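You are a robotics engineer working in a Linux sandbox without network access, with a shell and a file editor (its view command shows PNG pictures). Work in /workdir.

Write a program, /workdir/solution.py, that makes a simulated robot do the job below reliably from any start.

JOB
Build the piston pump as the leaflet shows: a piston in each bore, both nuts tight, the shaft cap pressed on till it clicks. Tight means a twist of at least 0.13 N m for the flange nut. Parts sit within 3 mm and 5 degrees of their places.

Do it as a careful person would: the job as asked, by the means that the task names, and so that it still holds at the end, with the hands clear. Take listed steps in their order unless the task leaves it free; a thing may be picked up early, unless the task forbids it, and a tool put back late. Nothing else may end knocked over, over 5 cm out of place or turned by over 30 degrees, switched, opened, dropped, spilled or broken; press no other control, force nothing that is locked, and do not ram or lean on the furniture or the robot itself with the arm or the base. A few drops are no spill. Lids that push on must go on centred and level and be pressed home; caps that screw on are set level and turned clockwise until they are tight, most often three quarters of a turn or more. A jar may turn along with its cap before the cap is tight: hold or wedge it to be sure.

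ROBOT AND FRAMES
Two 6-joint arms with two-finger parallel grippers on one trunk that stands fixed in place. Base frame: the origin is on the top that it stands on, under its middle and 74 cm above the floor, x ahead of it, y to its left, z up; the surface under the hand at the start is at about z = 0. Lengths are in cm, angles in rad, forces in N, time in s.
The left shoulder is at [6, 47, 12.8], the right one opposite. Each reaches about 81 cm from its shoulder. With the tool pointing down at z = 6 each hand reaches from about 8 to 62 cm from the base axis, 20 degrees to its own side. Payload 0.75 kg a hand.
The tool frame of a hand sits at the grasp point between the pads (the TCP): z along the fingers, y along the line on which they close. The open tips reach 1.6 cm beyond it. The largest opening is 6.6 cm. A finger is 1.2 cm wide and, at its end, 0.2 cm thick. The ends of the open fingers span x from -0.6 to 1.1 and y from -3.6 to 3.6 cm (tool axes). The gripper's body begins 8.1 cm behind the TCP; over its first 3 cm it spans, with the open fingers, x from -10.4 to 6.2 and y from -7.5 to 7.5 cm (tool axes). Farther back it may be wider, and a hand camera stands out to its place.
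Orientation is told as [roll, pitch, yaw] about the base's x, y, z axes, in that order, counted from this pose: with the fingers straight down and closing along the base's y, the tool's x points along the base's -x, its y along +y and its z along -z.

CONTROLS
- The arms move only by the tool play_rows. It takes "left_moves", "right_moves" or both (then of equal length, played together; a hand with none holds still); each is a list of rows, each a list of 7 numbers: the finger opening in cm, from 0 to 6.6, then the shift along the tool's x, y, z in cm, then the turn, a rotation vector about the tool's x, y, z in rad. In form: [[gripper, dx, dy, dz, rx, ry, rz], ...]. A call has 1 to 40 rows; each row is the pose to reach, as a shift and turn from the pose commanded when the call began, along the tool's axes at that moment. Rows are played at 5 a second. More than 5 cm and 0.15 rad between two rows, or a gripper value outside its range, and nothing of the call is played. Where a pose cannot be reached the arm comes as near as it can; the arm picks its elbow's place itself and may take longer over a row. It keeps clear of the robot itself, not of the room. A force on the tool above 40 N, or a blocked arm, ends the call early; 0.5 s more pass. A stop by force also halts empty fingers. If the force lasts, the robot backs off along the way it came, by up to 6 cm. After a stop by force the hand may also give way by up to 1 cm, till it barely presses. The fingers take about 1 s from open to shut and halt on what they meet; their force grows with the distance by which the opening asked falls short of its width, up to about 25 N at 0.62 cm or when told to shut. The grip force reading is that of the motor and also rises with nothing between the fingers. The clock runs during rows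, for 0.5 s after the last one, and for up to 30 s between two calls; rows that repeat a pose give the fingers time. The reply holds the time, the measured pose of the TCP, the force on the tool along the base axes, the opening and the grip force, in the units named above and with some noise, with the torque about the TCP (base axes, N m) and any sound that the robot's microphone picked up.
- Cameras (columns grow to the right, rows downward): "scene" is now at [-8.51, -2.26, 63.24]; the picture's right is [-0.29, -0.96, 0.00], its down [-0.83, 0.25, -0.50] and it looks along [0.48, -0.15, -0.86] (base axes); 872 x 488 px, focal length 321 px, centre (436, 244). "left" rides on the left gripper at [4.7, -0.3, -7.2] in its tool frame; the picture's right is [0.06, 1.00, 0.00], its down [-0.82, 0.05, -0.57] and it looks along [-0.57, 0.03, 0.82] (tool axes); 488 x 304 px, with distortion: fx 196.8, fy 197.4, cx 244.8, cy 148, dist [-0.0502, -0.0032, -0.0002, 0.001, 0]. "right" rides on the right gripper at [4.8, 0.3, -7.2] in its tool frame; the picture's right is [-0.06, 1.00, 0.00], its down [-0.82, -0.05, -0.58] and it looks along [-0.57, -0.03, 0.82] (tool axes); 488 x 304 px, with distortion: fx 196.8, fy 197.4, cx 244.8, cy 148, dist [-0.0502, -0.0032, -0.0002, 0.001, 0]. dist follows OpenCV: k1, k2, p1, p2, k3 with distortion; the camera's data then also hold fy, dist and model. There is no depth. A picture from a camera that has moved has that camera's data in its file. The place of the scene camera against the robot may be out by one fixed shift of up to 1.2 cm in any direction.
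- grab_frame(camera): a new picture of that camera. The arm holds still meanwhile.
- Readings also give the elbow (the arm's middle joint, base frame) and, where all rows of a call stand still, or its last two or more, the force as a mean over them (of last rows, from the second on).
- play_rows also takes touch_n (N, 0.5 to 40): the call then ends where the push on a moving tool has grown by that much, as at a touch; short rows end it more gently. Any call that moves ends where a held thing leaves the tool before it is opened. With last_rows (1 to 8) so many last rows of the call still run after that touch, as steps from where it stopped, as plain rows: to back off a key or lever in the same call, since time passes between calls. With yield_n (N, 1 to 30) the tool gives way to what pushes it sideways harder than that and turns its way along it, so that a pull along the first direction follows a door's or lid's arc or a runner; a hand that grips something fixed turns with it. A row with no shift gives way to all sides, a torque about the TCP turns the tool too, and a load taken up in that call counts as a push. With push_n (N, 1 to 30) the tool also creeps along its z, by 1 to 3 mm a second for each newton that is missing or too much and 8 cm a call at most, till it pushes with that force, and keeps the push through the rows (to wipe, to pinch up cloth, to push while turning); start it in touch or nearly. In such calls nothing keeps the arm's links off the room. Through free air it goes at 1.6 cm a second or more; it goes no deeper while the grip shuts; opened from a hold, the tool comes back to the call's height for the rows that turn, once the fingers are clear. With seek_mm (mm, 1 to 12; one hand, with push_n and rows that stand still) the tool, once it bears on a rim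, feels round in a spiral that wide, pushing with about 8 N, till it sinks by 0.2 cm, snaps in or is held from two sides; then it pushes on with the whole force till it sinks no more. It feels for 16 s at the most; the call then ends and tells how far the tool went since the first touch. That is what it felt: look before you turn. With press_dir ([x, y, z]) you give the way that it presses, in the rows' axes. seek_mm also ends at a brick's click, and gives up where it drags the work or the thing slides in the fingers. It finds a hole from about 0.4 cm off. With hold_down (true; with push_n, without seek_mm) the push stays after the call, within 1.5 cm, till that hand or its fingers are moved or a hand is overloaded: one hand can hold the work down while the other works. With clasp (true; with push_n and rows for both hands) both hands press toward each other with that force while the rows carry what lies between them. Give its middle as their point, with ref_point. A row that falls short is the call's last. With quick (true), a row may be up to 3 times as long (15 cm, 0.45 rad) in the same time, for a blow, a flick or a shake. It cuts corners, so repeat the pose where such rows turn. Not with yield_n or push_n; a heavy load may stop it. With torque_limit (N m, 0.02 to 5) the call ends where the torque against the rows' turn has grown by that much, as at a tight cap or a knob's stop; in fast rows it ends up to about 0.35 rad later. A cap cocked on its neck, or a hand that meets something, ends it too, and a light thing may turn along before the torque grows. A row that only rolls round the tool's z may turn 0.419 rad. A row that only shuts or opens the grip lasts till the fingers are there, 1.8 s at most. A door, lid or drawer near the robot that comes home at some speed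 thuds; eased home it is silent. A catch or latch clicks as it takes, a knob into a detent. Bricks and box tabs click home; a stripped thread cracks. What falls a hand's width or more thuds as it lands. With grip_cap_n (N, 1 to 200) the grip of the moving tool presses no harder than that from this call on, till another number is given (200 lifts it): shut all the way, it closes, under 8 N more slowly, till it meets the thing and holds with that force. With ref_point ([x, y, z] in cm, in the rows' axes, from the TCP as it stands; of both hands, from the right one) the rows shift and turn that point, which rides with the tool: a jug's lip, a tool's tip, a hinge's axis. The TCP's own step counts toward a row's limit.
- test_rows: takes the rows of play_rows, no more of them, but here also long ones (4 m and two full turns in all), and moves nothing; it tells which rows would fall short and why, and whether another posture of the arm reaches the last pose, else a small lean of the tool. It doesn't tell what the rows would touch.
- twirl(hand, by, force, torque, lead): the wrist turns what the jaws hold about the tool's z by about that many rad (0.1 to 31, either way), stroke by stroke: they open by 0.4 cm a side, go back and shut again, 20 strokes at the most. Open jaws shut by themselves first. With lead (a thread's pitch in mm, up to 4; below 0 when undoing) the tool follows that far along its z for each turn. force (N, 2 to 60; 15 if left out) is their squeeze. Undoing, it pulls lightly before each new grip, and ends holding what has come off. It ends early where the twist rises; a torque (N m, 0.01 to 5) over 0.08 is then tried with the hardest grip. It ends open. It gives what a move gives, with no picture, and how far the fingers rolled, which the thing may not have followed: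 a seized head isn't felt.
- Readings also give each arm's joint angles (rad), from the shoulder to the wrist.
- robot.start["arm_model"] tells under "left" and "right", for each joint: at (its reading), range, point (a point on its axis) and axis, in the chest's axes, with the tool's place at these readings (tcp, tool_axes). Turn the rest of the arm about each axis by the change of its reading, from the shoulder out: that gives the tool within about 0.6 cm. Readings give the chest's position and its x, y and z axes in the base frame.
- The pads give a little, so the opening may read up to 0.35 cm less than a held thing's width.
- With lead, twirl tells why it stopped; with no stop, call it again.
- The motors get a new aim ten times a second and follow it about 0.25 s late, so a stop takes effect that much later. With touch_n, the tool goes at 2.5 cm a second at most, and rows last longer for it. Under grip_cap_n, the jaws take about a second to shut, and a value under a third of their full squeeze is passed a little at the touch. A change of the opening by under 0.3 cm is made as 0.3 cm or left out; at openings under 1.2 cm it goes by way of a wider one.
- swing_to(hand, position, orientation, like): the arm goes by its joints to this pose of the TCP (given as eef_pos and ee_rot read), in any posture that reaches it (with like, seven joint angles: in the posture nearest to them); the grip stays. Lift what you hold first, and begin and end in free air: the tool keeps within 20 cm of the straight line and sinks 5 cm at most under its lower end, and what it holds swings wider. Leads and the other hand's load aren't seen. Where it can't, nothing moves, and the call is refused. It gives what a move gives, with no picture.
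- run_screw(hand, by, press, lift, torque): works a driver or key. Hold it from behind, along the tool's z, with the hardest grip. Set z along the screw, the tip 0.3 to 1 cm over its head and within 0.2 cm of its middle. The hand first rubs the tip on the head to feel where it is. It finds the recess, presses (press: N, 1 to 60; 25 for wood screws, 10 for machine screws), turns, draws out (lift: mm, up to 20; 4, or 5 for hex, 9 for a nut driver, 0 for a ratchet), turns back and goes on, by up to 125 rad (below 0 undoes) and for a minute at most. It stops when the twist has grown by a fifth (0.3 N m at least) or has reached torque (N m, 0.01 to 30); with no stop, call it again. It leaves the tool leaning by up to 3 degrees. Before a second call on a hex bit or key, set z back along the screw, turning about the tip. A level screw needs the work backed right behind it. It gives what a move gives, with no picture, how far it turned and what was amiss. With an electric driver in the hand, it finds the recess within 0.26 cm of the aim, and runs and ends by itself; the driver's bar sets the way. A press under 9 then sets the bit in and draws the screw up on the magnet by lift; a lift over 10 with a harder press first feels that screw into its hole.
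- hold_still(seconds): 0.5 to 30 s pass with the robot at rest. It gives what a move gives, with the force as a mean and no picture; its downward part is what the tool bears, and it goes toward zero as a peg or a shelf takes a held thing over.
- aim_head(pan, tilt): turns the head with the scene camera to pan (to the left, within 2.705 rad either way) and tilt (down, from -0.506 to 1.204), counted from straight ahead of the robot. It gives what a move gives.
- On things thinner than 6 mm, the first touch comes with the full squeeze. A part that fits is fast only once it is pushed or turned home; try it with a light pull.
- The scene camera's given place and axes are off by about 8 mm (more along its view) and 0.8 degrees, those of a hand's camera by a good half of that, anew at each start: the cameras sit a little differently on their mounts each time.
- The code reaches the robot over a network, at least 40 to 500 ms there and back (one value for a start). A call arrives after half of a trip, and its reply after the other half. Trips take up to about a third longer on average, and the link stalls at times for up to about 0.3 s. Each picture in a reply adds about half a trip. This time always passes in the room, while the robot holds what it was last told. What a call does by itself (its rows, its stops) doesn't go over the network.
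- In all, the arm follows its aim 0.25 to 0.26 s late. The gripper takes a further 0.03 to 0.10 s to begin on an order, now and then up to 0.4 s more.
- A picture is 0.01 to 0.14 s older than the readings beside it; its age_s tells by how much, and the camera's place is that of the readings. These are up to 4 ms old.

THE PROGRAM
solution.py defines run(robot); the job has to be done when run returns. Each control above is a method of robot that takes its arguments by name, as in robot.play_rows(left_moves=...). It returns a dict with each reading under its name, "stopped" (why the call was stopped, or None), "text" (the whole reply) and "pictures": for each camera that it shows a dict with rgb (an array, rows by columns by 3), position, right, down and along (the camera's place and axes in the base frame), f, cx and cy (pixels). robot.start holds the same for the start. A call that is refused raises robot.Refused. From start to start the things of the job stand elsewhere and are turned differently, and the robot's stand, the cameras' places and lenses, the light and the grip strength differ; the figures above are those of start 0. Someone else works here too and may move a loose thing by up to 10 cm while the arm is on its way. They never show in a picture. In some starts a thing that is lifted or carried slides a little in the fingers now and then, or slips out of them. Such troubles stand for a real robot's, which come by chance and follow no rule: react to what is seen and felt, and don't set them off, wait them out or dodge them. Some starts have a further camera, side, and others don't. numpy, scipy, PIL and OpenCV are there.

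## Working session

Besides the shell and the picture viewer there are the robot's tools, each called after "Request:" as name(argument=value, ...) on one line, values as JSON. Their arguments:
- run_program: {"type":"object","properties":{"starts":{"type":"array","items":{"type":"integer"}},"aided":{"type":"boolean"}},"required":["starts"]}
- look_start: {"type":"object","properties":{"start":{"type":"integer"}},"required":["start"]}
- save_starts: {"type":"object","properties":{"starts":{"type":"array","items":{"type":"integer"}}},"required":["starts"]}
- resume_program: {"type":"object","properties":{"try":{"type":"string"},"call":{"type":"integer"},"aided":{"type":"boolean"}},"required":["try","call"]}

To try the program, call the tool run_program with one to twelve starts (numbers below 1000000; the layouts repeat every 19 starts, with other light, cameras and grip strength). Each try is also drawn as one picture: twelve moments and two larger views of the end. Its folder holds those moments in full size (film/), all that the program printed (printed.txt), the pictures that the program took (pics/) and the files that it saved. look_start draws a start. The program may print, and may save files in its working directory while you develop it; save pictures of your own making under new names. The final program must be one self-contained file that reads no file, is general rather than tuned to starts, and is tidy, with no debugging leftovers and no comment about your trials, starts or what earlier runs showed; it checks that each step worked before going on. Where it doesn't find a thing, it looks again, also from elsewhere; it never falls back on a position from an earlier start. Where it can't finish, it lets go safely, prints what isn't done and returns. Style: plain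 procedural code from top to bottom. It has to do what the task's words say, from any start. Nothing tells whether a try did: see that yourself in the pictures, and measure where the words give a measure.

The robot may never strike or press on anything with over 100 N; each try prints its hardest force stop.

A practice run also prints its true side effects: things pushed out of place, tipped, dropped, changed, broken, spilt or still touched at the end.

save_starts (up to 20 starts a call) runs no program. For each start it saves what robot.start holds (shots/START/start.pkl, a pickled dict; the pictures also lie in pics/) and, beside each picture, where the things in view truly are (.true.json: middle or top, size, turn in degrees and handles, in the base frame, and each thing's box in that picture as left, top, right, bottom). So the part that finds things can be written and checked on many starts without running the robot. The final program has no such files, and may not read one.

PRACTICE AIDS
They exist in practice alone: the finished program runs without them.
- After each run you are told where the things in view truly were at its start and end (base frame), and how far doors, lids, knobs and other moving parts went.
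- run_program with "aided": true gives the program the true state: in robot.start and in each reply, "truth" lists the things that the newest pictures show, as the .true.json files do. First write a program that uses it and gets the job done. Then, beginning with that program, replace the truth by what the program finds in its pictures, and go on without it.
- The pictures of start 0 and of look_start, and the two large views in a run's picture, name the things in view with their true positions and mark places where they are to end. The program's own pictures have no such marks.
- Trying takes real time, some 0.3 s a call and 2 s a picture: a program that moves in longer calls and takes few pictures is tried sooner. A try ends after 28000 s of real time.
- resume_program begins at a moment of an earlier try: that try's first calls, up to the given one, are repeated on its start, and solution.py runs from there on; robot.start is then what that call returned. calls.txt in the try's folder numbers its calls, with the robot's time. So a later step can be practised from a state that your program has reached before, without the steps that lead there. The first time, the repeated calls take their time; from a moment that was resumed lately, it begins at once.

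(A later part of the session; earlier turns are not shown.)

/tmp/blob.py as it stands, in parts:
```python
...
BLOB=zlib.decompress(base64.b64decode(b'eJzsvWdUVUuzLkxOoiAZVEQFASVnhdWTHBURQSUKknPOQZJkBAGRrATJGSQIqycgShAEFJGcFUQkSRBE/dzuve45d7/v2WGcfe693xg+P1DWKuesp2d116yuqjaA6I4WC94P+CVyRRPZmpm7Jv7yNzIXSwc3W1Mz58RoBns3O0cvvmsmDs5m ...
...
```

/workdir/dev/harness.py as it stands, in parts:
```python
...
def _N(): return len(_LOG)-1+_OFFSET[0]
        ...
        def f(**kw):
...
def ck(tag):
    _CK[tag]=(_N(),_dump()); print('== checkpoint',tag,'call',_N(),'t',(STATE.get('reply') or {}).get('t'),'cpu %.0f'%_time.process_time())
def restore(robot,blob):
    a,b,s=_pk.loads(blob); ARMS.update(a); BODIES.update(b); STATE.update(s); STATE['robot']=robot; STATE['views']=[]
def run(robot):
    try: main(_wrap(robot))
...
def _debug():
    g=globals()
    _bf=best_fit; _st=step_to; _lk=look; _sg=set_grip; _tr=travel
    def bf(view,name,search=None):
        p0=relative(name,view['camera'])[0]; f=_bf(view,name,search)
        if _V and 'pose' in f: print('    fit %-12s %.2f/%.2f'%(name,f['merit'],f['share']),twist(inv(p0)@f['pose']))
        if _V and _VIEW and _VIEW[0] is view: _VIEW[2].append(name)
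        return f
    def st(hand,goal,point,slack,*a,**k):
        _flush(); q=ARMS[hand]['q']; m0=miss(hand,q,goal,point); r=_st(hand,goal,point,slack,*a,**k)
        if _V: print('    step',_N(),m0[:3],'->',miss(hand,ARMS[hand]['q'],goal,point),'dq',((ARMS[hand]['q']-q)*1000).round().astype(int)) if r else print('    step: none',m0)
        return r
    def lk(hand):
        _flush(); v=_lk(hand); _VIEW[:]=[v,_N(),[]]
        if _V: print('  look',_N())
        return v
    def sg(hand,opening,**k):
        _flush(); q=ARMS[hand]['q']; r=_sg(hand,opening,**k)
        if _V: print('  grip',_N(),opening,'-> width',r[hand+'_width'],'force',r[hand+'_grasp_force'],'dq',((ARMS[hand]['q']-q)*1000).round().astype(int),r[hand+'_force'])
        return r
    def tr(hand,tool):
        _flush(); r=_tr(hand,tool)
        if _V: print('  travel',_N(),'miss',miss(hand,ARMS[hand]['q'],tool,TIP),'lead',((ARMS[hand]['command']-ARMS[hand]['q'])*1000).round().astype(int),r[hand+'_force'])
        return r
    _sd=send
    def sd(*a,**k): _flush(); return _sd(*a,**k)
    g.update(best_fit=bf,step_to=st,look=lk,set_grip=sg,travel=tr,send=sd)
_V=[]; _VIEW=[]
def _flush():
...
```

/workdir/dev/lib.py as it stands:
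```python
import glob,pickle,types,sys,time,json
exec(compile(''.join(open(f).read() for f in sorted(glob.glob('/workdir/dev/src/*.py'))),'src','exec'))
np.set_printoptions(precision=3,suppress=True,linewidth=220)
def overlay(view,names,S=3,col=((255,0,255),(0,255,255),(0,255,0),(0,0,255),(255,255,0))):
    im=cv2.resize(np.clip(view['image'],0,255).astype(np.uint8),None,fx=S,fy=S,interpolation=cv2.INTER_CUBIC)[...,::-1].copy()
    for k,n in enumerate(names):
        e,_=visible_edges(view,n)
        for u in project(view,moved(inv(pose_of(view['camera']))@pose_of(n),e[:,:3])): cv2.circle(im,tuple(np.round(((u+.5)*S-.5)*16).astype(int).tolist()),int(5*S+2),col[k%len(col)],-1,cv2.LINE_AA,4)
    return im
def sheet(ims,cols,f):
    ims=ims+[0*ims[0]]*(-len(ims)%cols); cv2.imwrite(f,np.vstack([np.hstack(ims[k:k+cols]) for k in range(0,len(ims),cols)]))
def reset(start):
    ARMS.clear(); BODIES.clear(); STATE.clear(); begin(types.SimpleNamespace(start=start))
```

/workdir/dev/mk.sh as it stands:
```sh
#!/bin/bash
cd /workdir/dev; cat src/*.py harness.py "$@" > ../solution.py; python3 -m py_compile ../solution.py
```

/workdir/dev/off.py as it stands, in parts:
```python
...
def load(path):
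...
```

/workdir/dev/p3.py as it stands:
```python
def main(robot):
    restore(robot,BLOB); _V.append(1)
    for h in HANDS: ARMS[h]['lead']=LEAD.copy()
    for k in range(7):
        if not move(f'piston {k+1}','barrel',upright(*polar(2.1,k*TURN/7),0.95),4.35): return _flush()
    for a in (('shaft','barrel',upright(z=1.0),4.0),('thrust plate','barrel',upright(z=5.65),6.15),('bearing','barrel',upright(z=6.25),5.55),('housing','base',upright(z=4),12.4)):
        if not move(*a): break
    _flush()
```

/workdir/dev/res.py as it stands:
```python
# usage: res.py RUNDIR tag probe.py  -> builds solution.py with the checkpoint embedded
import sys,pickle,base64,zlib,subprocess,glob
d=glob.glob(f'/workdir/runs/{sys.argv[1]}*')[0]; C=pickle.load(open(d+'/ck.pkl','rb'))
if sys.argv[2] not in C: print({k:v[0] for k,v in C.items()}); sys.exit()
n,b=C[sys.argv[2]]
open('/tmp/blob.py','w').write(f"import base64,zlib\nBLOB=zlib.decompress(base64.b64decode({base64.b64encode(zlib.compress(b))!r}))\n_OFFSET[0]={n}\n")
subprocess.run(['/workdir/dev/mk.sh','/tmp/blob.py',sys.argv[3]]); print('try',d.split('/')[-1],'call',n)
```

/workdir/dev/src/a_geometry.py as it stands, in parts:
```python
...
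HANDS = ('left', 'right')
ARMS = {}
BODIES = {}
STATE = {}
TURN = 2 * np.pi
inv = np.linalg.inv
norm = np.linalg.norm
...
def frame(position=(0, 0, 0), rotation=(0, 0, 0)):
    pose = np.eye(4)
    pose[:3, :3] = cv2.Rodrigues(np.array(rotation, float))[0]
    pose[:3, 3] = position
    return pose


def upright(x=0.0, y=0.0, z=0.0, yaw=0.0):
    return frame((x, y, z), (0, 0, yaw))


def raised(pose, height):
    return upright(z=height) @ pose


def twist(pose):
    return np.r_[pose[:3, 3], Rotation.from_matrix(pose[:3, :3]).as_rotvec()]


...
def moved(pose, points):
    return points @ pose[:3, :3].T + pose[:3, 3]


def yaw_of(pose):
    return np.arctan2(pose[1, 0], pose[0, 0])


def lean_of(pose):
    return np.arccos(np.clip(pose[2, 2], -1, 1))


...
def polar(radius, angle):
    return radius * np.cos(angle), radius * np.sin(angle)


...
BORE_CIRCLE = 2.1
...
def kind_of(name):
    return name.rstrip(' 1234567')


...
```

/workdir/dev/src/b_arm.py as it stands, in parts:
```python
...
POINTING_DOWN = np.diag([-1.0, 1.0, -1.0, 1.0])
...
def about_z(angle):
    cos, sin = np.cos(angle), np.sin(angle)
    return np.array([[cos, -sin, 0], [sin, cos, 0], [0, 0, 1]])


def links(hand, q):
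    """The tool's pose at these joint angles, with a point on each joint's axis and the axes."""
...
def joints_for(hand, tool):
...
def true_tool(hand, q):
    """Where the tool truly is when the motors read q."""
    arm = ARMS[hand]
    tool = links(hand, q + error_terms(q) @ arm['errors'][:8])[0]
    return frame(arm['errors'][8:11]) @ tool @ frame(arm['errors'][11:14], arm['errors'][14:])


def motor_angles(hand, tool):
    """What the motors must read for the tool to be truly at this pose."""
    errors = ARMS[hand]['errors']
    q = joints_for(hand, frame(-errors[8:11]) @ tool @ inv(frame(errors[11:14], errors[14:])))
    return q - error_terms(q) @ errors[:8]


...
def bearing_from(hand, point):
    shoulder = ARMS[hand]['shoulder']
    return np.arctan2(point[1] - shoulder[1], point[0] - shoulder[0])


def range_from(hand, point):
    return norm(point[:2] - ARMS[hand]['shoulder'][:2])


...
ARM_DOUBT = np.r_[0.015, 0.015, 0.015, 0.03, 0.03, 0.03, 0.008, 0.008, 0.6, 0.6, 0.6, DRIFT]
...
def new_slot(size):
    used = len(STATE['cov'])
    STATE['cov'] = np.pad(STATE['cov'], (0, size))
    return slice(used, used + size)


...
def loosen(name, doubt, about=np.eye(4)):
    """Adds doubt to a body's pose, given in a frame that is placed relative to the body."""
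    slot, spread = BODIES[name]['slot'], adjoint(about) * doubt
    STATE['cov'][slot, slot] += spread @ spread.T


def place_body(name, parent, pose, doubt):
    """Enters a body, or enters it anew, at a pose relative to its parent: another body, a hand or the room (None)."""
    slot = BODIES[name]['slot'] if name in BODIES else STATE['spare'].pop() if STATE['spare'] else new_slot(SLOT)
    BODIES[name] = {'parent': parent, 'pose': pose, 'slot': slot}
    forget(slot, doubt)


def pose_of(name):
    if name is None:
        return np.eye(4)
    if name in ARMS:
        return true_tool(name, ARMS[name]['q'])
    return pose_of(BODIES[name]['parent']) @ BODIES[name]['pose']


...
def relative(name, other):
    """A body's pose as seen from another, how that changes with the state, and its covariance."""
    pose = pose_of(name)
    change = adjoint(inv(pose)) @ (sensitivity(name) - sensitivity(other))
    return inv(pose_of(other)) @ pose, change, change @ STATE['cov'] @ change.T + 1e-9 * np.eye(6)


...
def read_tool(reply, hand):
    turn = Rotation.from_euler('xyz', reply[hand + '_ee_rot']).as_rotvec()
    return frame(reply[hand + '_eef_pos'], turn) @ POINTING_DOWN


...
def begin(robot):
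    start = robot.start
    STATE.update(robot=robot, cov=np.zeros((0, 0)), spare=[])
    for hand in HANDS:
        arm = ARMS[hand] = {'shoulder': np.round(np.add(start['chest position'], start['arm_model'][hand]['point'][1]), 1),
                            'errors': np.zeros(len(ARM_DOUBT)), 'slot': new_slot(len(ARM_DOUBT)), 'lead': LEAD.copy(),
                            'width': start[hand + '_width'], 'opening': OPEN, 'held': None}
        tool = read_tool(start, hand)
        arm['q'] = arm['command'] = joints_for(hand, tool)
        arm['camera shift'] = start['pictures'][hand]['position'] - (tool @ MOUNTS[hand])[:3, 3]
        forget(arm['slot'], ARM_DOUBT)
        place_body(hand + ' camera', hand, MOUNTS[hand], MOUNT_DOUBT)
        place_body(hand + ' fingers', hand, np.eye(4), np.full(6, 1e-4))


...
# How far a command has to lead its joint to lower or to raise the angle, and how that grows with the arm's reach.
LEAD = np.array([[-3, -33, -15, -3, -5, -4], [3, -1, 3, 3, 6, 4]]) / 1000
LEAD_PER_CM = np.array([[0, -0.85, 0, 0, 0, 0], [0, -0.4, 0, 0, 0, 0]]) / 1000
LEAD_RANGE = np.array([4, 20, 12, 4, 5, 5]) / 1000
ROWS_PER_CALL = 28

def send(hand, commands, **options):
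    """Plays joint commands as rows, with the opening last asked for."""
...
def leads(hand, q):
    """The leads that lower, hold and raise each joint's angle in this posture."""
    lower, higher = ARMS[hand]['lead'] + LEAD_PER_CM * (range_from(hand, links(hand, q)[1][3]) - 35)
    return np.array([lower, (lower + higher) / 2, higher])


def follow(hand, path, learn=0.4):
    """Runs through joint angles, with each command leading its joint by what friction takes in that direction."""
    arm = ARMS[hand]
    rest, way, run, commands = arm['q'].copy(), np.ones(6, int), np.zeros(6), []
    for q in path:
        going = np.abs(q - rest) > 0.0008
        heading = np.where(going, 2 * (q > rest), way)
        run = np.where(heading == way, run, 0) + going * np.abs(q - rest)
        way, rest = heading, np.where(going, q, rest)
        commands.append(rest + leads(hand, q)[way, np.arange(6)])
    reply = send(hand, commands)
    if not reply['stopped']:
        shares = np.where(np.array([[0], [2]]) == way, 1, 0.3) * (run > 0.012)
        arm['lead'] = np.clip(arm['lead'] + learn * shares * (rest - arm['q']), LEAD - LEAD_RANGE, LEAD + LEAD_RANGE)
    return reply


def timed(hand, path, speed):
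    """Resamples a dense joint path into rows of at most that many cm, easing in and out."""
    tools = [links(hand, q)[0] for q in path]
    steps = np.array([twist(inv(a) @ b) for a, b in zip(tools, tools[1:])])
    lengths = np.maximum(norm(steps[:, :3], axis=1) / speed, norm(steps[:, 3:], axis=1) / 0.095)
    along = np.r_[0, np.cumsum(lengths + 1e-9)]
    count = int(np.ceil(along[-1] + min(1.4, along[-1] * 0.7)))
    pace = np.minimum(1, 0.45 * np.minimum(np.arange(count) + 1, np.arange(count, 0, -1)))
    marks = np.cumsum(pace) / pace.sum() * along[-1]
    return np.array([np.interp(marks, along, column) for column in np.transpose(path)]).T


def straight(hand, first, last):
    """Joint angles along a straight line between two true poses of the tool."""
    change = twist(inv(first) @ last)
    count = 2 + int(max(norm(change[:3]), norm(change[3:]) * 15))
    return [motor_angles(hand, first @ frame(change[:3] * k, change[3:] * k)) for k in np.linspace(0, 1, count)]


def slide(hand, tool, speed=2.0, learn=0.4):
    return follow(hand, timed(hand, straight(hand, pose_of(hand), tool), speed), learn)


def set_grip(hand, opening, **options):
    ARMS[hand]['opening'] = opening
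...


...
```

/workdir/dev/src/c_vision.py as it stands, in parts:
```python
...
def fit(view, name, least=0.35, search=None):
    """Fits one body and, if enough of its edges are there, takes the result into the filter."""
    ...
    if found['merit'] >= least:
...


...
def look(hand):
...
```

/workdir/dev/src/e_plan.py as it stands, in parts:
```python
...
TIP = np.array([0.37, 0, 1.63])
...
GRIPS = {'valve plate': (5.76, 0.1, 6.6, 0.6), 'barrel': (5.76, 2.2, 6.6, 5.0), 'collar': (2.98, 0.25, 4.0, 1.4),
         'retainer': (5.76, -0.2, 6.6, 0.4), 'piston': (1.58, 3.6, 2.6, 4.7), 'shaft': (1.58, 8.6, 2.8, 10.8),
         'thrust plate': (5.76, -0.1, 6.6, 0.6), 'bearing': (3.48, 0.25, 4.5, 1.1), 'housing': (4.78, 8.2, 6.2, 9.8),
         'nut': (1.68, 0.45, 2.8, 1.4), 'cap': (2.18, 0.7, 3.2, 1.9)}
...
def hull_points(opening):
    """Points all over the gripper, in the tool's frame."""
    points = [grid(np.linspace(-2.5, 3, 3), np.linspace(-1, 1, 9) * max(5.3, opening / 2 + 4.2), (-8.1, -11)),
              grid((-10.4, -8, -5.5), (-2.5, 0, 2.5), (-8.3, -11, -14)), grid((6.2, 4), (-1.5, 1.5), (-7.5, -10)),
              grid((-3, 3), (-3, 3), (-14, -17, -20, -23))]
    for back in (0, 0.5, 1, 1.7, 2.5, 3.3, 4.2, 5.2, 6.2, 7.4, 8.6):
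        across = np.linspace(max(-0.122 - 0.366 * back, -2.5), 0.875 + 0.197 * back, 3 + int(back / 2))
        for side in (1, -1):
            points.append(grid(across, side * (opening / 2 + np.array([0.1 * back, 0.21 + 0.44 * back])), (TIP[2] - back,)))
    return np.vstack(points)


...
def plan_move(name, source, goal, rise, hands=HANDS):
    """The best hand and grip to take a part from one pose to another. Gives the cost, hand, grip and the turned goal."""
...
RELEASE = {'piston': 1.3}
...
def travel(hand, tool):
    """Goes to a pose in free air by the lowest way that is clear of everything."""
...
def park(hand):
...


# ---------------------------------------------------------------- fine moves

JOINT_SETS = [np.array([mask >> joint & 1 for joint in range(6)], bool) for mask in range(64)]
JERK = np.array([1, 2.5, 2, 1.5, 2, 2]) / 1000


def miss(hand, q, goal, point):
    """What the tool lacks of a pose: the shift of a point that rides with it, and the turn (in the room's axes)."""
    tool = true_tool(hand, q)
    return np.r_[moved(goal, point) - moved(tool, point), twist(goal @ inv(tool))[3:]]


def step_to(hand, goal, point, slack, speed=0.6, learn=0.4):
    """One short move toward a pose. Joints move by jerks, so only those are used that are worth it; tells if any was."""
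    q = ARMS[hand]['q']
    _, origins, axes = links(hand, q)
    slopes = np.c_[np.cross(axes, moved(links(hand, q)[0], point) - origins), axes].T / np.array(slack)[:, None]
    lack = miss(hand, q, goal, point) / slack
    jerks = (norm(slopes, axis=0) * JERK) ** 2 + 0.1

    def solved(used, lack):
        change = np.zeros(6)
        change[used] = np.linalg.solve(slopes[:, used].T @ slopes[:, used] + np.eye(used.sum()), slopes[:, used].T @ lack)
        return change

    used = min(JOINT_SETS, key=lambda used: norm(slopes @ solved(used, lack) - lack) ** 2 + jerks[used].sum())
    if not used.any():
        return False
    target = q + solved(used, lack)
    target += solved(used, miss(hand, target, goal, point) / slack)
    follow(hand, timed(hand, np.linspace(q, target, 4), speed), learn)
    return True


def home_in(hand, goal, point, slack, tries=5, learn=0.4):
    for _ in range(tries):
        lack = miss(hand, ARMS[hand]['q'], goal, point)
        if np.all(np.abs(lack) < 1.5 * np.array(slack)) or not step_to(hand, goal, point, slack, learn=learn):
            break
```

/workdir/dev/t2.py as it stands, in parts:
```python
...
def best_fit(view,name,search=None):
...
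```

```bash
cd /workdir; cat runs/018*/printed.txt | cut -c1-190 | head -72
```

```text
swing 0 244.4 [ 0. -0. -0.  0.  0.  0.] q [ 0. -1.  5.  1.  1.  0.] [-1.4  0.5 -1.2]
swing 0 245.5 [ 0. -0. -0.  0.  0.  0.] q [ 0. -1.  4.  1.  1.  0.] [-1.4  0.5 -1. ]
swing 0 246.6 [ 0. -0. -0.  0.  0.  0.] q [ 0. -1.  4.  1.  1.  0.] [-1.4  0.4 -0.9]
swing 0 247.6 [ 0. -0. -0.  0.  0.  0.] q [ 0. -1.  4.  1.  2.  0.] [-1.4  0.4 -0.7]
swing 0 248.7 [ 0. -0. -0.  0.  0.  0.] q [-0.  0.  2.  1.  3.  0.] [-1.1  0.3 -0.8]
swing 0 249.8 [ 0. -0. -0.  0.  0.  0.] q [-0.  0.  2.  1.  3.  2.] [-1.1  0.3 -0.7]
swing 4 250.8 [ 0. -0. -0.  0.  2.  0.] q [-0. -1.  4.  1. -0.  2.] [-1.   0.3 -0.6]
swing 4 251.8 [ 0. -0. -0.  0.  4.  0.] q [-0. -1.  4.  1.  1.  2.] [-1.   0.1 -0.5]
swing 4 253.0 [ 0. -0. -0.  0.  6.  0.] q [-1. -2.  5.  1.  9. -0.] [-3.4 -0.  -0.6]
swing 4 254.0 [ 0. -0. -0.  0.  8.  0.] q [-1. -0.  2.  1. 10. -0.] [-3.1 -0.  -0.5]
swing 4 255.1 [ 0. -0. -0.  0. 10.  0.] q [-1. -2.  5.  1.  7. -1.] [-3.  -0.  -0.5]
swing 4 256.2 [ 0. -0. -0.  0. 12.  0.] q [-0. -2.  6.  0. 15.  0.] [-5.2  0.  -0.6]
swing 4 257.3 [ 0. -0. -0.  0. 14.  0.] q [-0. -2.  4.  0. 14.  0.] [-4.6 -0.  -0.6]
swing 4 258.4 [ 0. -0. -0.  0. 16.  0.] q [-0. -0.  3.  0. 14.  0.] [-4.1  0.  -0.7]
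swing 4 259.4 [ 0. -0. -0.  0. 14.  0.] q [-0. -1.  5.  0. 12.  0.] [-4.3  0.1 -0.9]
swing 4 260.6 [ 0. -0. -0.  0. 12.  0.] q [-0. -1.  5.  0. 12.  0.] [-4.3  0.1 -0.9]
swing 4 261.7 [ 0. -0. -0.  0. 10.  0.] q [ 0. -1.  4.  0. 13.  0.] [-4.3  0.2 -0.8]
swing 4 262.8 [ 0. -0. -0.  0.  8.  0.] q [ 0. -1.  3.  0. 14.  0.] [-4.2  0.1 -0.6]
swing 4 263.9 [ 0. -0. -0.  0.  6.  0.] q [ 0. -2.  5.  0. 11.  0.] [-4.   0.2 -0.5]
swing 4 264.9 [ 0. -0. -0.  0.  4.  0.] q [ 0. -1.  3.  0. 12.  0.] [-3.8  0.1 -0.3]
swing 4 266.1 [ 0. -0. -0.  0.  2.  0.] q [-0. -3.  6.  0.  9.  0.] [-3.8  0.1 -0.1]
swing 4 267.1 [ 0. -0. -0.  0.  0.  0.] q [ 0. -2.  3.  0. 11.  1.] [-3.5  0.2  0.2]
swing 1 268.2 [ 0.  4. -0.  0.  0.  0.] q [ 0. -1.  1.  0.  8.  1.] [-2.1  0.3  0.5]
swing 1 269.4 [ 0.  8. -0.  0.  0.  0.] q [ 0. -3.  3.  0.  1.  0.] [-0.8  0.2  0.4]
swing 1 270.5 [ 0. 12. -0.  0.  0.  0.] q [ 0. -2.  3.  0.  0.  0.] [-0.7  0.1  0.2]
swing 1 271.6 [ 0. 16. -0.  0.  0.  0.] q [ 0. -2.  3.  0.  0.  0.] [-0.7  0.1  0.1]
swing 1 272.6 [ 0. 20. -0.  0.  0.  0.] q [ 0. -0.  3. -0. -3.  0.] [-0.   0.2 -0.9]
swing 1 273.7 [ 0. 24. -0.  0.  0.  0.] q [0. 6. 4. 0. 5. 0.] [-2.3  0.2 -4.5]
swing 1 274.8 [ 0. 28. -0.  0.  0.  0.] q [ 1.  7.  5.  0. -2.  1.] [-1.   0.6 -5. ]
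swing 1 275.9 [ 0. 32. -0.  0.  0.  0.] q [ 1. 20.  1. -1.  7.  1.] [ -2.5   0.2 -10.6]
swing 1 277.1 [ 0. 36. -0.  0.  0.  0.] q [ 1. 20.  1. -2.  5.  1.] [ -2.    0.2 -10.5]
swing 1 278.1 [ 0. 32. -0.  0.  0.  0.] q [ 1. 22. -1. -1.  7.  1.] [ -2.2   0.1 -10.7]
swing 1 279.2 [ 0. 28. -0.  0.  0.  0.] q [-0. 21.  1.  0.  5.  0.] [ -2.    0.1 -10.7]
swing 1 280.3 [ 0. 24. -0.  0.  0.  0.] q [-0. 20.  1.  0.  5. -0.] [ -2.    0.1 -10.7]
swing 1 281.3 [ 0. 20. -0.  0.  0.  0.] q [-0. 20.  1.  0.  2. -0.] [ -1.3   0.1 -10.6]
swing 1 282.4 [ 0. 16. -0.  0.  0.  0.] q [ 0. 20.  1.  0.  3.  0.] [ -1.5   0.1 -10.6]
swing 1 283.5 [ 0. 12. -0.  0.  0.  0.] q [ 1. 21. -1. -0. 10.  1.] [ -2.9   0.2 -10.3]
swing 1 284.6 [ 0.  8. -0.  0.  0.  0.] q [-1. 19.  2.  2.  1.  1.] [ -1.3   0.3 -10.2]
swing 1 285.7 [ 0.  4. -0.  0.  0.  0.] q [-1. 19.  1.  2.  2.  1.] [-1.3  0.3 -9.9]
swing 1 286.8 [ 0. -0. -0.  0.  0.  0.] q [-1. 19.  1.  2.  2.  1.] [-1.3  0.2 -9.8]
swing 2 287.9 [ 0. -0.  3.  0.  0.  0.] q [-1. 20. -2.  2.  5.  1.] [-1.1  0.2 -9.3]
swing 2 289.0 [ 0. -0.  6.  0.  0.  0.] q [-1. 19. -1.  2.  3.  1.] [-1.1  0.2 -9.2]
swing 2 290.0 [ 0. -0.  9.  0.  0.  0.] q [-1. 17. 13.  1. -4.  1.] [ -2.7   0.1 -12.6]
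swing 2 291.1 [ 0. -0. 12.  0.  0.  0.] q [-1. 17. 13.  1. -4.  1.] [ -2.8   0.1 -12.4]
swing 2 292.2 [ 0. -0. 15.  0.  0.  0.] q [-1. 16. 18. -1. -5.  1.] [ -3.8  -0.6 -13.4]
swing 2 293.3 [ 0. -0. 18.  0.  0.  0.] q [ 0. 16. 18.  1. -1.  2.] [ -4.7   0.3 -13.5]
swing 2 294.3 [ 0. -0. 15.  0.  0.  0.] q [-1. 16. 18.  3. -1.  1.] [ -4.8   0.3 -13.3]
swing 2 295.4 [ 0. -0. 12.  0.  0.  0.] q [-1. 15. 17.  3.  2.  1.] [ -5.4   0.4 -13. ]
swing 2 296.5 [ 0. -0.  9.  0.  0.  0.] q [-1. 15. 16.  1.  3.  1.] [ -5.   -0.3 -12.2]
swing 2 297.6 [ 0. -0.  6.  0.  0.  0.] q [-0. 13. 14.  1.  2.  2.] [ -4.4   0.  -10.8]
swing 2 298.7 [ 0. -0.  3.  0.  0.  0.] q [-0. 15.  4.  0.  8. -0.] [-3.3 -0.  -8.5]
swing 2 299.8 [ 0. -0. -0.  0.  0.  0.] q [-0. 14.  1.  0.  9. -0.] [-3.   0.  -7.3]
swing 0 300.9 [ 1. -0. -0.  0.  0.  0.] q [-0. 13.  0.  0.  9.  0.] [-2.6  0.  -6.6]
swing 0 302.0 [ 2. -0. -0.  0.  0.  0.] q [-0. 14. -3.  0. 11.  0.] [-2.4  0.1 -6.3]
swing 0 303.1 [ 3. -0. -0.  0.  0.  0.] q [ 0. 13. -2.  0. 10.  0.] [-2.3  0.2 -6.1]
swing 0 304.1 [ 4. -0. -0.  0.  0.  0.] q [ 0. 13. -1.  0.  9.  0.] [-2.4  0.2 -6.2]
swing 0 305.1 [ 5. -0. -0.  0.  0.  0.] q [ 3. 12. -1. -1.  6.  0.] [-1.7  1.4 -5.8]
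swing 0 306.3 [ 4. -0. -0.  0.  0.  0.] q [ 3. 11. -0. -1.  5.  0.] [-1.5  1.5 -5.7]
swing 0 307.4 [ 3. -0. -0.  0.  0.  0.] q [ 3. 11.  0. -1.  5.  0.] [-1.6  1.5 -5.7]
swing 0 308.4 [ 2. -0. -0.  0.  0.  0.] q [ 3. 10.  1.  0.  4. -4.] [-1.5  1.5 -5.6]
swing 0 309.5 [ 1. -0. -0.  0.  0.  0.] q [ 3. 10.  1.  0.  4. -4.] [-1.5  1.5 -5.5]
swing 0 310.6 [ 0. -0. -0.  0.  0.  0.] q [ 3. 10.  6.  0. -4. -1.] [-0.7  1.4 -7.1]
sh 0.04 [-1.6  0.3 -6.3] [-2.5  0.2 -9.3] [ -2.2   0.  -10.2] L [ -1. -19.  -8.   1.   5.   6.]
sh 0.04 [-0.1  0.4 -4.4] [ 1.3  0.3 -5.8] [ 1.   0.2 -7.5] L [ -1. -23.  -5.   1.  -3.   4.]
sh 0.04 [-1.1  0.2 -7.2] [-1.   0.1 -8.8] [ -0.9   0.3 -10. ] L [ -1. -20.  -6.   2.   1.   7.]
sh 0.04 [-0.5  0.1 -4. ] [-1.1 -0.  -7. ] [-0.  -0.2 -7.3] L [ -1. -25.  -1.   2.  -1.   3.]
sh 0.04 [-0.2  0.1 -3.9] [-1.6 -0.  -8.8] [ -1.8  -0.1 -10.8] L [ -1. -21.  -4.   0.   0.   8.]
sh 0.04 [ 0.   0.4 -5.3] [-0.5 -0.1 -9.2] [-0.5 -0.1 -9.4] L [  0. -21.  -4.   2.  -2.   7.]
sh 0.1 [-0.  -0.2 -5.3] [-0.9 -0.4 -9.8] [ -1.2  -0.6 -11.4] L [ -1. -21.  -1.  -0.  -3.  10.]
sh 0.1 [-0.2  0.1 -3.7] [-1.   0.1 -7.4] [ 0.1  0.5 -9.2] L [  1. -23.  -4.   2.  -1.   3.]
sh 0.1 [-0.3  0.2 -3.3] [-1.   0.2 -7.4] [-2.   0.5 -9.6] L [  2. -26.  -1.   1.   2.   5.]
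sh 0.1 [-1.   0.1 -7.9] [ 0.8 -0.1 -8.2] [-0.3  0.5 -9.7] L [  2. -22.  -3.   1.  -4.   8.]
```

```bash
cd /workdir/dev; cat > p9.py <<'E'
def main(robot):
    restore(robot,BLOB); h='left'; a=ARMS[h]
    for k in HANDS: ARMS[k]['lead']=LEAD.copy()
    P=pose_of(h); slide(h,raised(P,5),1.0); slide(h,raised(P,2),1.0)
    pt=np.array([0.37,0,5.2]); rng=np.random.default_rng(1); Q=a['q'].copy(); E=np.eye(6)
    tip=lambda q: moved(links(h,q)[0],pt)
    B=about_z(bearing_from(h,tip(Q))).T; T=links(h,Q)[0]
    line=joints_for(h,raised(T,2))-Q; print('line',line)
    sh=-E[1]*0.04
    J=np.cross(links(h,Q)[2],tip(Q)-links(h,Q)[1]).T
    el=np.array([0,-0.02,-0.04,0,0,0]); el[4]=-(B@J@el)[0]/(B@J)[0,4]; print('mix',el,B@J@el)
    up=np.array([0,-0.06,0.04,0,0,0]); up[4]=-(B@J@up)[0]/(B@J)[0,4]; print('mix2',up,B@J@up)
    for nm,d in (('line',line),('sh',sh),('mix',el),('mix2',up)):
      for prof in ((0.5,0),(0.8,0.6,0.4,0.2,0),(0.7,0.4,0.2,0.1,0.03,0)):
        out=[]
        for tr in range(9):
            c=joints_for(h,frame(np.r_[rng.normal(0,0.06,2),rng.normal(0,0.15)])@T)
            top=c+d-E[1]*0.04
            send(h,[c+d*0.5-E[1]*0.03-E[0]*0.01,top-E[0]*0.01,top+E[0]*0.003,c+d,c+d]+[c+d*s for s in prof])
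            out.append(np.r_[B@(tip(a['q'])-tip(c))*10,(c-a['q'])[[1,2,4]]*1e3])
        out=np.array(out); print(nm,len(prof),'mean',out.mean(0).round(1),'sd',out.std(0).round(2),out[:,0].round(1))
E
python3 res.py 008 retainer p9.py
```

```text
try 008_start0 call 166
```

Request:
resume_program(try="008_start0", call=166)

```text
start 0: the program ran to its end; ended at 542 s after 110 calls; force stops 0; side effects: none; picture: runs/019_start0/film.png
truly, at the start (base frame, cm): valve plate middle [43.1, 32.2, 2.7], turned -99.0 degrees; cylinder barrel middle [9.4, -13.6, 2.5], turned -91.0 degrees; guide collar middle [19.4, -20.8, 1.9], turned -91.0 degrees; retainer plate middle [41.8, 23.8, 2.6], turned -99.0 degrees; piston middle [5.6, 26.7, 3.6], turned -106.0 degrees; piston middle [4.5, 22.9, 3.6], turned -106.0 degrees; piston middle [3.4, 19.0, 3.6], turned -106.0 degrees; piston middle [2.3, 15.2, 3.6], turned -106.0 degrees; piston middle [8.9, 23.7, 3.6], turned -106.0 degrees; piston middle [7.8, 19.9, 3.6], turned -106.0 degrees; piston middle [6.7, 16.0, 3.6], turned -106.0 degrees; drive shaft middle [19.2, -31.8, 6.6], turned -91.0 degrees; thrust plate middle [40.5, 15.4, 2.7], turned -99.0 degrees; shaft bearing middle [19.1, -26.3, 1.8], turned -91.0 degrees; pump housing middle [31.3, -31.8, 4.9], turned -99.0 degrees; flange nut middle [14.6, -20.7, 1.9], turned -91.0 degrees
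truly, at the end (base frame, cm): valve plate middle [23.5, 0.0, 4.3], turned -88.0 degrees; cylinder barrel middle [23.5, 0.0, 7.1], turned -89.0 degrees; guide collar middle [23.5, 0.0, 9.3], turned -89.0 degrees; retainer plate middle [23.5, 0.0, 9.8], turned -141.0 degrees; piston middle [5.6, 26.7, 3.6], turned -106.0 degrees; piston middle [4.5, 22.9, 3.6], turned -106.0 degrees; piston middle [3.4, 19.0, 3.6], turned -106.0 degrees; piston middle [2.3, 15.2, 3.6], turned -106.0 degrees; piston middle [8.9, 23.7, 3.6], turned -106.0 degrees; piston middle [7.8, 19.9, 3.6], turned -106.0 degrees; piston middle [6.7, 16.0, 3.6], turned -106.0 degrees; drive shaft middle [19.2, -31.8, 6.6], turned -91.0 degrees; thrust plate middle [40.5, 15.4, 2.7], turned -99.0 degrees; shaft bearing middle [19.1, -26.3, 1.8], turned -91.0 degrees; pump housing middle [31.3, -31.8, 4.9], turned -99.0 degrees; flange nut middle [14.6, -20.7, 1.9], turned -91.0 degrees
line [ 0.     0.005 -0.075  0.     0.07   0.002]
mix [ 0.    -0.02  -0.04   0.     0.041  0.   ] [ 0.    -0.     2.222]
mix2 [ 0.    -0.06   0.04   0.    -0.034  0.   ] [-0.     0.     1.865]
line 2 mean [ -0.1  -0.8  -4.4 -10.5   3.3  -2.7] sd [0.44 0.29 1.41 2.37 5.99 4.76] [ 0.3 -0.   0.2 -0.6 -0.3  0.3  0.3 -0.6 -0.9]
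line 5 mean [ -0.7  -0.3  -5.2 -11.1   1.8  -3.2] sd [0.33 0.38 0.93 1.72 2.68 2.32] [-0.9 -0.9 -0.3 -0.5 -0.6 -0.7 -0.1 -0.8 -1.2]
line 6 mean [ -0.4  -0.2  -4.8 -10.8   2.3  -2.8] sd [0.32 0.32 0.87 1.54 3.19 2.18] [-0.2 -0.5 -0.9 -0.4 -0.1 -1.  -0.5 -0.  -0.1]
sh 2 mean [-1.  -0.3 -3.6 -1.8 -8.8  4.8] sd [0.62 0.17 1.2  1.38 3.48 1.94] [-0.6 -0.3 -1.7 -1.5 -0.5 -0.8 -2.2 -1.1 -0.5]
sh 5 mean [-1.2 -0.2 -3.7 -1.7 -9.5  4.6] sd [0.81 0.5  1.14 1.83 2.28 1.81] [-1.3 -0.5 -0.7 -3.2 -1.5 -0.8 -1.2 -1.6 -0.4]
sh 6 mean [-1.3 -0.3 -4.5 -3.3 -9.4  4.5] sd [0.72 0.32 1.14 2.63 2.2  2.93] [-0.5 -1.  -2.1 -1.7 -1.2 -0.6 -2.1 -0.3 -2.3]
mix 2 mean [-0.5 -0.4 -2.1 -2.5 -2.9  1. ] sd [0.23 0.29 0.43 2.48 3.72 3.3 ] [-0.7 -0.9 -0.5 -0.8 -0.5 -0.2 -0.3 -0.3 -0.4]
mix 5 mean [-0.3 -0.4 -2.7 -3.5 -3.   1.9] sd [0.45 0.5  0.45 2.84 5.22 3.55] [-0.7 -0.7  0.2 -1.  -0.3 -0.2 -0.8  0.4  0.1]
mix 6 mean [-0.3 -0.4 -3.1 -5.3 -1.2  0.3] sd [0.24 0.33 0.56 2.64 3.78 3.31] [-0.7 -0.3 -0.7 -0.3  0.1 -0.4 -0.4 -0.1 -0.3]
mix2 2 mean [ -3.1  -0.7  -7.3  -2.  -20.8   8.6] sd [0.38 0.29 0.25 2.22 3.91 3.49] [-2.8 -3.2 -3.  -2.9 -3.3 -3.5 -3.  -3.8 -2.5]
mix2 5 mean [ -2.9  -0.4  -7.6  -4.6 -17.3   6.5] sd [0.37 0.38 0.24 2.18 3.4  2.71] [-3.7 -2.5 -2.3 -2.7 -2.9 -3.  -3.  -2.9 -2.7]
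mix2 6 mean [ -2.8  -0.4  -7.6  -2.7 -20.6   9.5] sd [0.42 0.53 0.6  2.46 2.97 2.47] [-2.3 -2.7 -2.4 -3.3 -3.6 -2.8 -3.2 -2.8 -2.4]
```

```bash
cd /workdir/dev; cat > r7.py <<'E'
from lib import *
for d in sorted(glob.glob('/workdir/runs/007*'))+['/workdir/runs/008_start0']:
    L=pickle.load(open(d+'/log.pkl','rb')); reset(L[0][2]); C={h:links(h,ARMS[h]['q'])[0] for h in HANDS}; ok={h:False for h in HANDS}; rows=[]
    for n,kw,r in L[1:]:
        if n=='swing_to':
            h=kw['hand']; C[h]=frame(kw['position'],Rotation.from_euler('xyz',kw['orientation']).as_rotvec())@POINTING_DOWN; ok[h]=True
        if n=='play_rows':
            for h in HANDS:
                if h+'_moves' in kw:
                    M=np.array(kw[h+'_moves']); P=[C[h]]+[C[h]@frame(m[1:4],m[4:]) for m in M]; C[h]=P[-1]
                    if ok[h] and len(P)>5:
                        c=joints_for(h,P[-1]); dq=c-joints_for(h,P[-4]); q=joints_for(h,read_tool(r,h)); rows.append((h,dq,c-q-LEAD_PER_CM[(dq>0)*1,range(6)]*(range_from(h,links(h,q)[1][3])-35)))
    print(d[-10:])
    for h in HANDS:
        s=''
        for j in range(6):
            for sg in (-1,1):
                v=[e[j]*1e3 for hh,dq,e in rows if hh==h and sg*dq[j]>0.01]; s+='%5.0f(%d)'%(np.mean(v),len(v)) if v else '    -   '
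            s+=' |'
        print('  ',h[0],s)
E
python3 r7.py
```

```text
007_start0
   l    -4(3)    3(4) |  -33(2)   -2(2) |  -12(2)    3(2) |    -       -    |   -9(1)    4(1) |    -       -    |
   r    -4(4)    3(3) |  -34(2)   -1(2) |  -14(2)    5(2) |    -       -    |   -9(1)    8(1) |    -       -    |
07_start18
   l    -5(3)    5(4) |  -31(3)   -2(2) |  -14(2)   -1(3) |    -       -    |   -2(2)    1(3) |    -       -    |
   r    -5(4)    5(3) |  -32(2)   -4(2) |  -12(3)   -1(2) |    -       -    |   -9(1)    8(1) |    -       -    |
007_start4
   l    -7(3)    4(4) |  -31(2)    2(2) |  -19(2)   -2(2) |    -       -    |   -6(1)    7(1) |    -       -    |
   r    -4(4)   11(3) |  -31(2)   -6(2) |   -7(3)   -3(2) |    -       -    |  -11(1)   11(1) |    -       -    |
007_start6
   l    -8(3)    3(4) |  -31(2)    0(2) |  -15(2)   -1(2) |    -       -    |   -6(1)    6(1) |    -       -    |
   r    -6(4)    7(3) |  -34(2)   -0(2) |  -15(2)    3(2) |    -       -    |   -5(1)    8(1) |    -       -    |Traceback (most recent call last):
  File "/workdir/dev/r7.py", line 12, in <module>
    c=joints_for(h,P[-1]); dq=c-joints_for(h,P[-4]); q=joints_for(h,read_tool(r,h)); rows.append((h,dq,c-q-LEAD_PER_CM[(dq>0)*1,range(6)]*(range_from(h,links(h,q)[1][3])-35)))
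                                                                    ~~~~~~~~~^^^^^
  File "src", line 366, in read_tool
TypeError: string indices must be integers, not 'str'
```

```bash
cd /workdir/dev; cp -r src src_v1; python3 - <<'E'
import re
p='src/b_arm.py'; s=open(p).read()
s=s.replace("'slot': new_slot(len(ARM_DOUBT)), 'lead': LEAD.copy(),","'slot': new_slot(len(ARM_DOUBT)), 'trims': {},")
s=s.replace("""LEAD = np.array([[-3, -33, -15, -3, -5, -4], [3, -1, 3, 3, 6, 4]]) / 1000""","""LEAD = np.array([[-4, -32, -14, -4, -5, -4], [4, -2, 1, 4, 6, 4]]) / 1000""")
s=s.replace("LEAD_RANGE = np.array([4, 20, 12, 4, 5, 5]) / 1000\n","")
s=s.replace("lower, higher = ARMS[hand]['lead'] + LEAD_PER_CM","lower, higher = LEAD + LEAD_PER_CM")
a=s.index("def follow("); b=s.index("def timed(")
s=s[:a]+'''def follow(hand, path, trim=0.0, onward=False, **options):
    """Runs through joint angles, with each command leading its joint by what friction takes in that direction."""
    arm = ARMS[hand]
    rest, way = (arm['rest'], arm['way']) if onward else (arm['q'], np.ones(6, int))
    commands = []
    for q in path:
        going = np.abs(q - rest) > 0.0008
        way, rest = np.where(going, 2 * (q > rest), way), np.where(going, q, rest)
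        commands.append(q + leads(hand, q)[way, np.arange(6)] + trim)
    arm['rest'], arm['way'] = rest, way
    return send(hand, commands, **options)


'''+s[b:]
s=s.replace("""def slide(hand, tool, speed=2.0, learn=0.4):
    return follow(hand, timed(hand, straight(hand, pose_of(hand), tool), speed), learn)""","""def slide(hand, tool, speed=2.0):
    return follow(hand, timed(hand, straight(hand, pose_of(hand), tool), speed))""")
open(p,'w').write(s)
p='src/e_plan.py'; s=open(p).read()
s=s.replace("np.linspace(-1, 1, 9) * max(5.3, opening / 2 + 4.2), (-8.1, -11))","np.linspace(-7.5, 7.5, 13), (-8.1, -11))")
a=s.index("# ---------------------------------------------------------------- fine moves")
s=s[:a]+'''# ---------------------------------------------------------------- fine moves
# Small moves stick and jerk. A dive from above, with every joint sliding, misses its aim by the same amount each time;
# so the miss is learned in free air and trimmed away.

BACKLASH = np.array([0.012, 0.015, 0.01, 0.02, 0.01, 0.02])
DIVE = np.array([1, 1, 0.7, 0.4, 0.2, 0.1, 0.03, 0])


def miss(hand, goal, point):
    """How far a point that rides with the tool is from where the goal would have it."""
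    return moved(goal, point) - moved(pose_of(hand), point)


def plan_dive(hand, place, goal, point, height=2.2):
    """Settles the joints' way down onto a pose; the tool pitches a little about the point if that keeps them all going."""
    arm, pivot = ARMS[hand], moved(goal, point)
    across = np.array([*polar(1, bearing_from(hand, pivot) + TURN / 4), 0])
    end = motor_angles(hand, goal)
    rises = [motor_angles(hand, raised(frame(pivot, across * pitch) @ frame(-pivot) @ goal, height)) - end for pitch in (0, -0.02, 0.02)]
    arm['rise'] = max(rises, key=lambda rise: min(1, *np.abs(rise[[1, 2, 4]]) / (0.018, 0.03, 0.03)))
    ways = tuple(arm['rise'][[1, 2, 4]] > 0)
    arm['trim'] = arm['trims'].setdefault((place, ways), {'angles': np.zeros(6), 'dives': 0})
    arm['trim']['dives'] = min(arm['trim']['dives'], 2)


def dive(hand, goal, learn=True):
    arm, end = ARMS[hand], motor_angles(hand, goal)
    top, trim = end + arm['rise'], arm['trim']
    beyond = top + np.where(arm['rise'] > 0.002, BACKLASH, -BACKLASH)
    rising = timed(hand, straight(hand, pose_of(hand), true_tool(hand, top)), 1.3)
    reply = follow(hand, [*rising, beyond, *(end + np.outer(DIVE, arm['rise']))], trim['angles'])
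    arm['aim'] = end
    if learn and not reply['stopped']:
        trim['dives'] += 1
        trim['angles'] = trim['angles'] + (end - arm['q']) / min(trim['dives'], 4)


def go_on(hand, goal, speed=0.6):
    """Carries a dive on along a straight line."""
    arm = ARMS[hand]
    path = timed(hand, straight(hand, true_tool(hand, arm['aim']), goal), speed)
    arm['aim'] = path[-1]
    return follow(hand, path, arm['trim']['angles'], onward=True)
'''
open(p,'w').write(s)
E
cat > src/g_work.py <<'E'
# ---------------------------------------------------------------- taking and putting

IN_GRIP = np.array([0.05, 0.03, 0.06, 0.012, 0.01, 0.015])
IN_PLACE = np.array([0.05, 0.05, 0.03, 0.008, 0.008, 0.03])


def levelled(pose):
    return upright(*pose[:3, 3], yaw_of(pose))


def refit(view, names):
    return {name: fit(view, name) for name in names if name in BODIES}


def assembled():
    return [name for name in BODIES if BODIES[name]['parent'] in ('base', 'barrel') and name != 'leaflet']


def take(name, hand, grip):
    arm = ARMS[hand]
    width, height, arm['opening'], top = GRIPS[kind_of(name)]
    rack, clear = BODIES[name]['parent'], top - height
    travel(hand, raised(levelled(pose_of(name)) @ grip, clear + 3.2))
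    refit(look(hand), [rack, name])
    plan_dive(hand, rack or name, levelled(pose_of(name)) @ grip, TIP, max(2.2, clear + 1))
    dive(hand, raised(levelled(pose_of(name)) @ grip, clear + 0.9))
    refit(look(hand), [hand + ' fingers', rack, name])
    goal = levelled(pose_of(name)) @ grip
    for _ in range(3):
        dive(hand, goal)
        if norm(miss(hand, goal, TIP)) < 0.13:
            break
    set_grip(hand, 0)
    held = inv(pose_of(hand)) @ pose_of(name)
    held = frame((0, -moved(held, np.array([0, 0, height]))[1], 0)) @ held
    place_body(name, hand, held, np.zeros(6))
    loosen(name, IN_GRIP, inv(held) @ frame(TIP))
    arm['held'] = name
    slide(hand, raised(pose_of(hand), 4.0), 1.0)
    refit(look(hand), [name])


def aim(name, carrier, seat, height):
    """The tool's pose that holds a part this high over its seat, in line with what guides it there."""
    pose = raised(levelled(pose_of(carrier)) @ seat, height)
    if kind_of(name) in ('thrust plate', 'bearing', 'cap'):
        shaft = pose_of('shaft')
        pose[:2, 3] = (shaft[:3, 3] + shaft[:3, 2] * min(10.8, pose[2, 3] - shaft[2, 3]))[:2]
    if kind_of(name) == 'piston' and height > 3.7:
        holes = moved(pose_of('retainer'), np.array([(*polar(BORE_CIRCLE, k * TURN / 7), 0.4) for k in range(7)]))
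        pose[:2, 3] = holes[norm(holes - pose[:3, 3], axis=1).argmin(), :2]
        pose[:2, 3] += 0.008 * (pose_of('retainer') - pose)[:2, 3]
    return pose @ inv(BODIES[name]['pose'])


def height_over(name, carrier, seat):
    return (inv(seat) @ relative(name, carrier)[0])[2, 3]


def check_hold(name):
    hand = BODIES[name]['parent']
    loosen(name, IN_GRIP / 4, inv(BODIES[name]['pose']) @ frame(TIP))
    refit(look(hand), [name, 'base'] + [other for other in ('retainer', 'barrel', 'shaft', 'housing') if other in assembled()])


def sink(name, carrier, seat, lowest, offset):
    """Lowers a held part in short steps until it is down or stops following. Gives its height over the seat."""
    hand = BODIES[name]['parent']
    wanted = height = height_over(name, carrier, seat)
    while wanted > lowest and height < wanted + 0.5:
        wanted = max(min(height, wanted) - 0.9, lowest - 0.25 * (lowest == 0))
        go_on(hand, frame(offset) @ aim(name, carrier, seat, wanted))
        height = height_over(name, carrier, seat)
        print('   wanted %.2f at' % wanted, twist(inv(seat) @ relative(name, carrier)[0]), STATE['reply'][hand + '_force'])
    return height


def retainer_lies_flat(hand):
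    """The retainer rocks on its collar under the lightest touch, so its tilt tells whether a piston has met its rim."""
    view = look(hand)
    loosen('retainer', (0.01, 0.01, 0.01, 0.01, 0.01, 0.005))
    found = best_fit(view, 'retainer')
    lean = lean_of(pose_of(view['camera']) @ found['pose'])
    print('   retainer merit %.2f lean %.3f' % (found['merit'], lean))
    return found['merit'] > 0.55 and lean < 0.035 and fit(view, 'retainer')


def enter_retainer(name, carrier, seat):
    hand = BODIES[name]['parent']
    for attempt in range(8):
        top = (pose_of('retainer') - pose_of(carrier) @ seat)[2, 3] + 0.4
        goal = aim(name, carrier, seat, top - 0.16)
        dive(hand, goal, learn=False)
        depth = top - height_over(name, carrier, seat)
        print('   depth %.2f' % depth, miss(hand, goal, BODIES[name]['pose'][:3, 3]))
        if retainer_lies_flat(hand) and depth > 0.08:
            return True
        dive(hand, aim(name, carrier, seat, top + 0.4))
        loosen('retainer', IN_PLACE)
        check_hold(name)
    return False


def put(name, carrier, seat, entry):
    hand, kind = BODIES[name]['parent'], kind_of(name)
    arm, lowest, foot = ARMS[hand], RELEASE.get(kind, 0), BODIES[name]['pose'][:3, 3]
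    travel(hand, aim(name, carrier, seat, entry + 3.0))
    check_hold(name)
    plan_dive(hand, kind, aim(name, carrier, seat, entry), foot)
    if not arm['trim']['dives']:
        dive(hand, aim(name, carrier, seat, entry + 1.1))
    for _ in range(2):
        dive(hand, aim(name, carrier, seat, entry + 0.4))
    check_hold(name)
    if kind == 'piston':
        if not enter_retainer(name, carrier, seat):
            return False
    else:
        dive(hand, aim(name, carrier, seat, entry - 0.3), learn=False)
    offset = (0, 0, 0)
    for attempt in range(6):
        height = sink(name, carrier, seat, lowest, offset)
        if height < lowest + 0.25 + 0.4 * (lowest > 0):
            break
        print('   STUCK')
        go_on(hand, aim(name, carrier, seat, height + 0.5))
        check_hold(name)
        offset = (*polar(0.07 * (attempt > 0), 2.4 * attempt), 0)
    else:
        return False
    if kind in ('nut', 'cap'):
        return True
    set_grip(hand, GRIPS[kind][2])
    arm['held'] = None
    place_body(name, carrier, seat, IN_PLACE * ((0.5, 0.5, 1, 2.5, 2.5, 1) if kind == 'shaft' else 1))
    slide(hand, raised(pose_of(hand), max(3, entry + 1)), 1.0)
    for other in ('retainer', 'barrel', 'shaft'):
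        if other in assembled():
            loosen(other, IN_PLACE * (0.5, 0.5, 0, 0.5, 0.5, 0.5))
    refit(look(hand), ['base', name] + [other for other in ('retainer', 'barrel', 'shaft') if other in assembled() and other != name])
    print('   rests at', twist(inv(seat) @ BODIES[name]['pose']))
    return True


def move(name, carrier, seat, entry):
    cost, hand, grip, goal = plan_move(name, levelled(pose_of(name)), levelled(pose_of(carrier)) @ seat, entry + 2.6)
    print('MOVE', name, hand, 'cost %.2f tilt %.2f' % (cost, np.arccos(-grip[2, 2])))
    other = HANDS[hand == 'left']
    if STATE.get('busy') == other:
        park(other)
    STATE['busy'] = hand
    take(name, hand, grip)
    ck(name + ' taken')
    done = put(name, carrier, inv(levelled(pose_of(carrier))) @ goal, entry)
    ck(name)
    return done
E
python3 - <<'E'
p='/workdir/dev/harness.py'; s=open(p).read()
a=s.index("    def st(hand,goal"); b=s.index("    def lk(hand)")
s=s[:a]+'''    def st(hand,goal,learn=True):
        _flush(); _st(hand,goal,learn); a=ARMS[hand]; pt=BODIES[a['held']]['pose'][:3,3] if a['held'] else TIP
        if _V: print('    dive',_N(),(about_z(bearing_from(hand,goal[:3,3])).T@miss(hand,goal,pt)*10).round(1),'rot',(twist(goal@inv(pose_of(hand)))[3:]*1e3).round(0),'n',a['trim']['dives'],'trim',(a['trim']['angles']*1e3).round(0),'rise',(a['rise']*1e3).round(0))
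'''+s[b:]
s=s.replace("_st=step_to","_st=dive").replace("step_to=st","dive=st").replace("miss(hand,ARMS[hand]['q'],tool,TIP)","miss(hand,tool,TIP)")
s=s.replace("STATE['views']=[]","STATE['views']=[]\n    for a in ARMS.values(): a.setdefault('trims',{})")
open(p,'w').write(s)
E
sed -i "/ARMS\[h\]\['lead'\]/d" p3.py; python3 res.py 008 retainer p3.py
```

```text
try 008_start0 call 166
```

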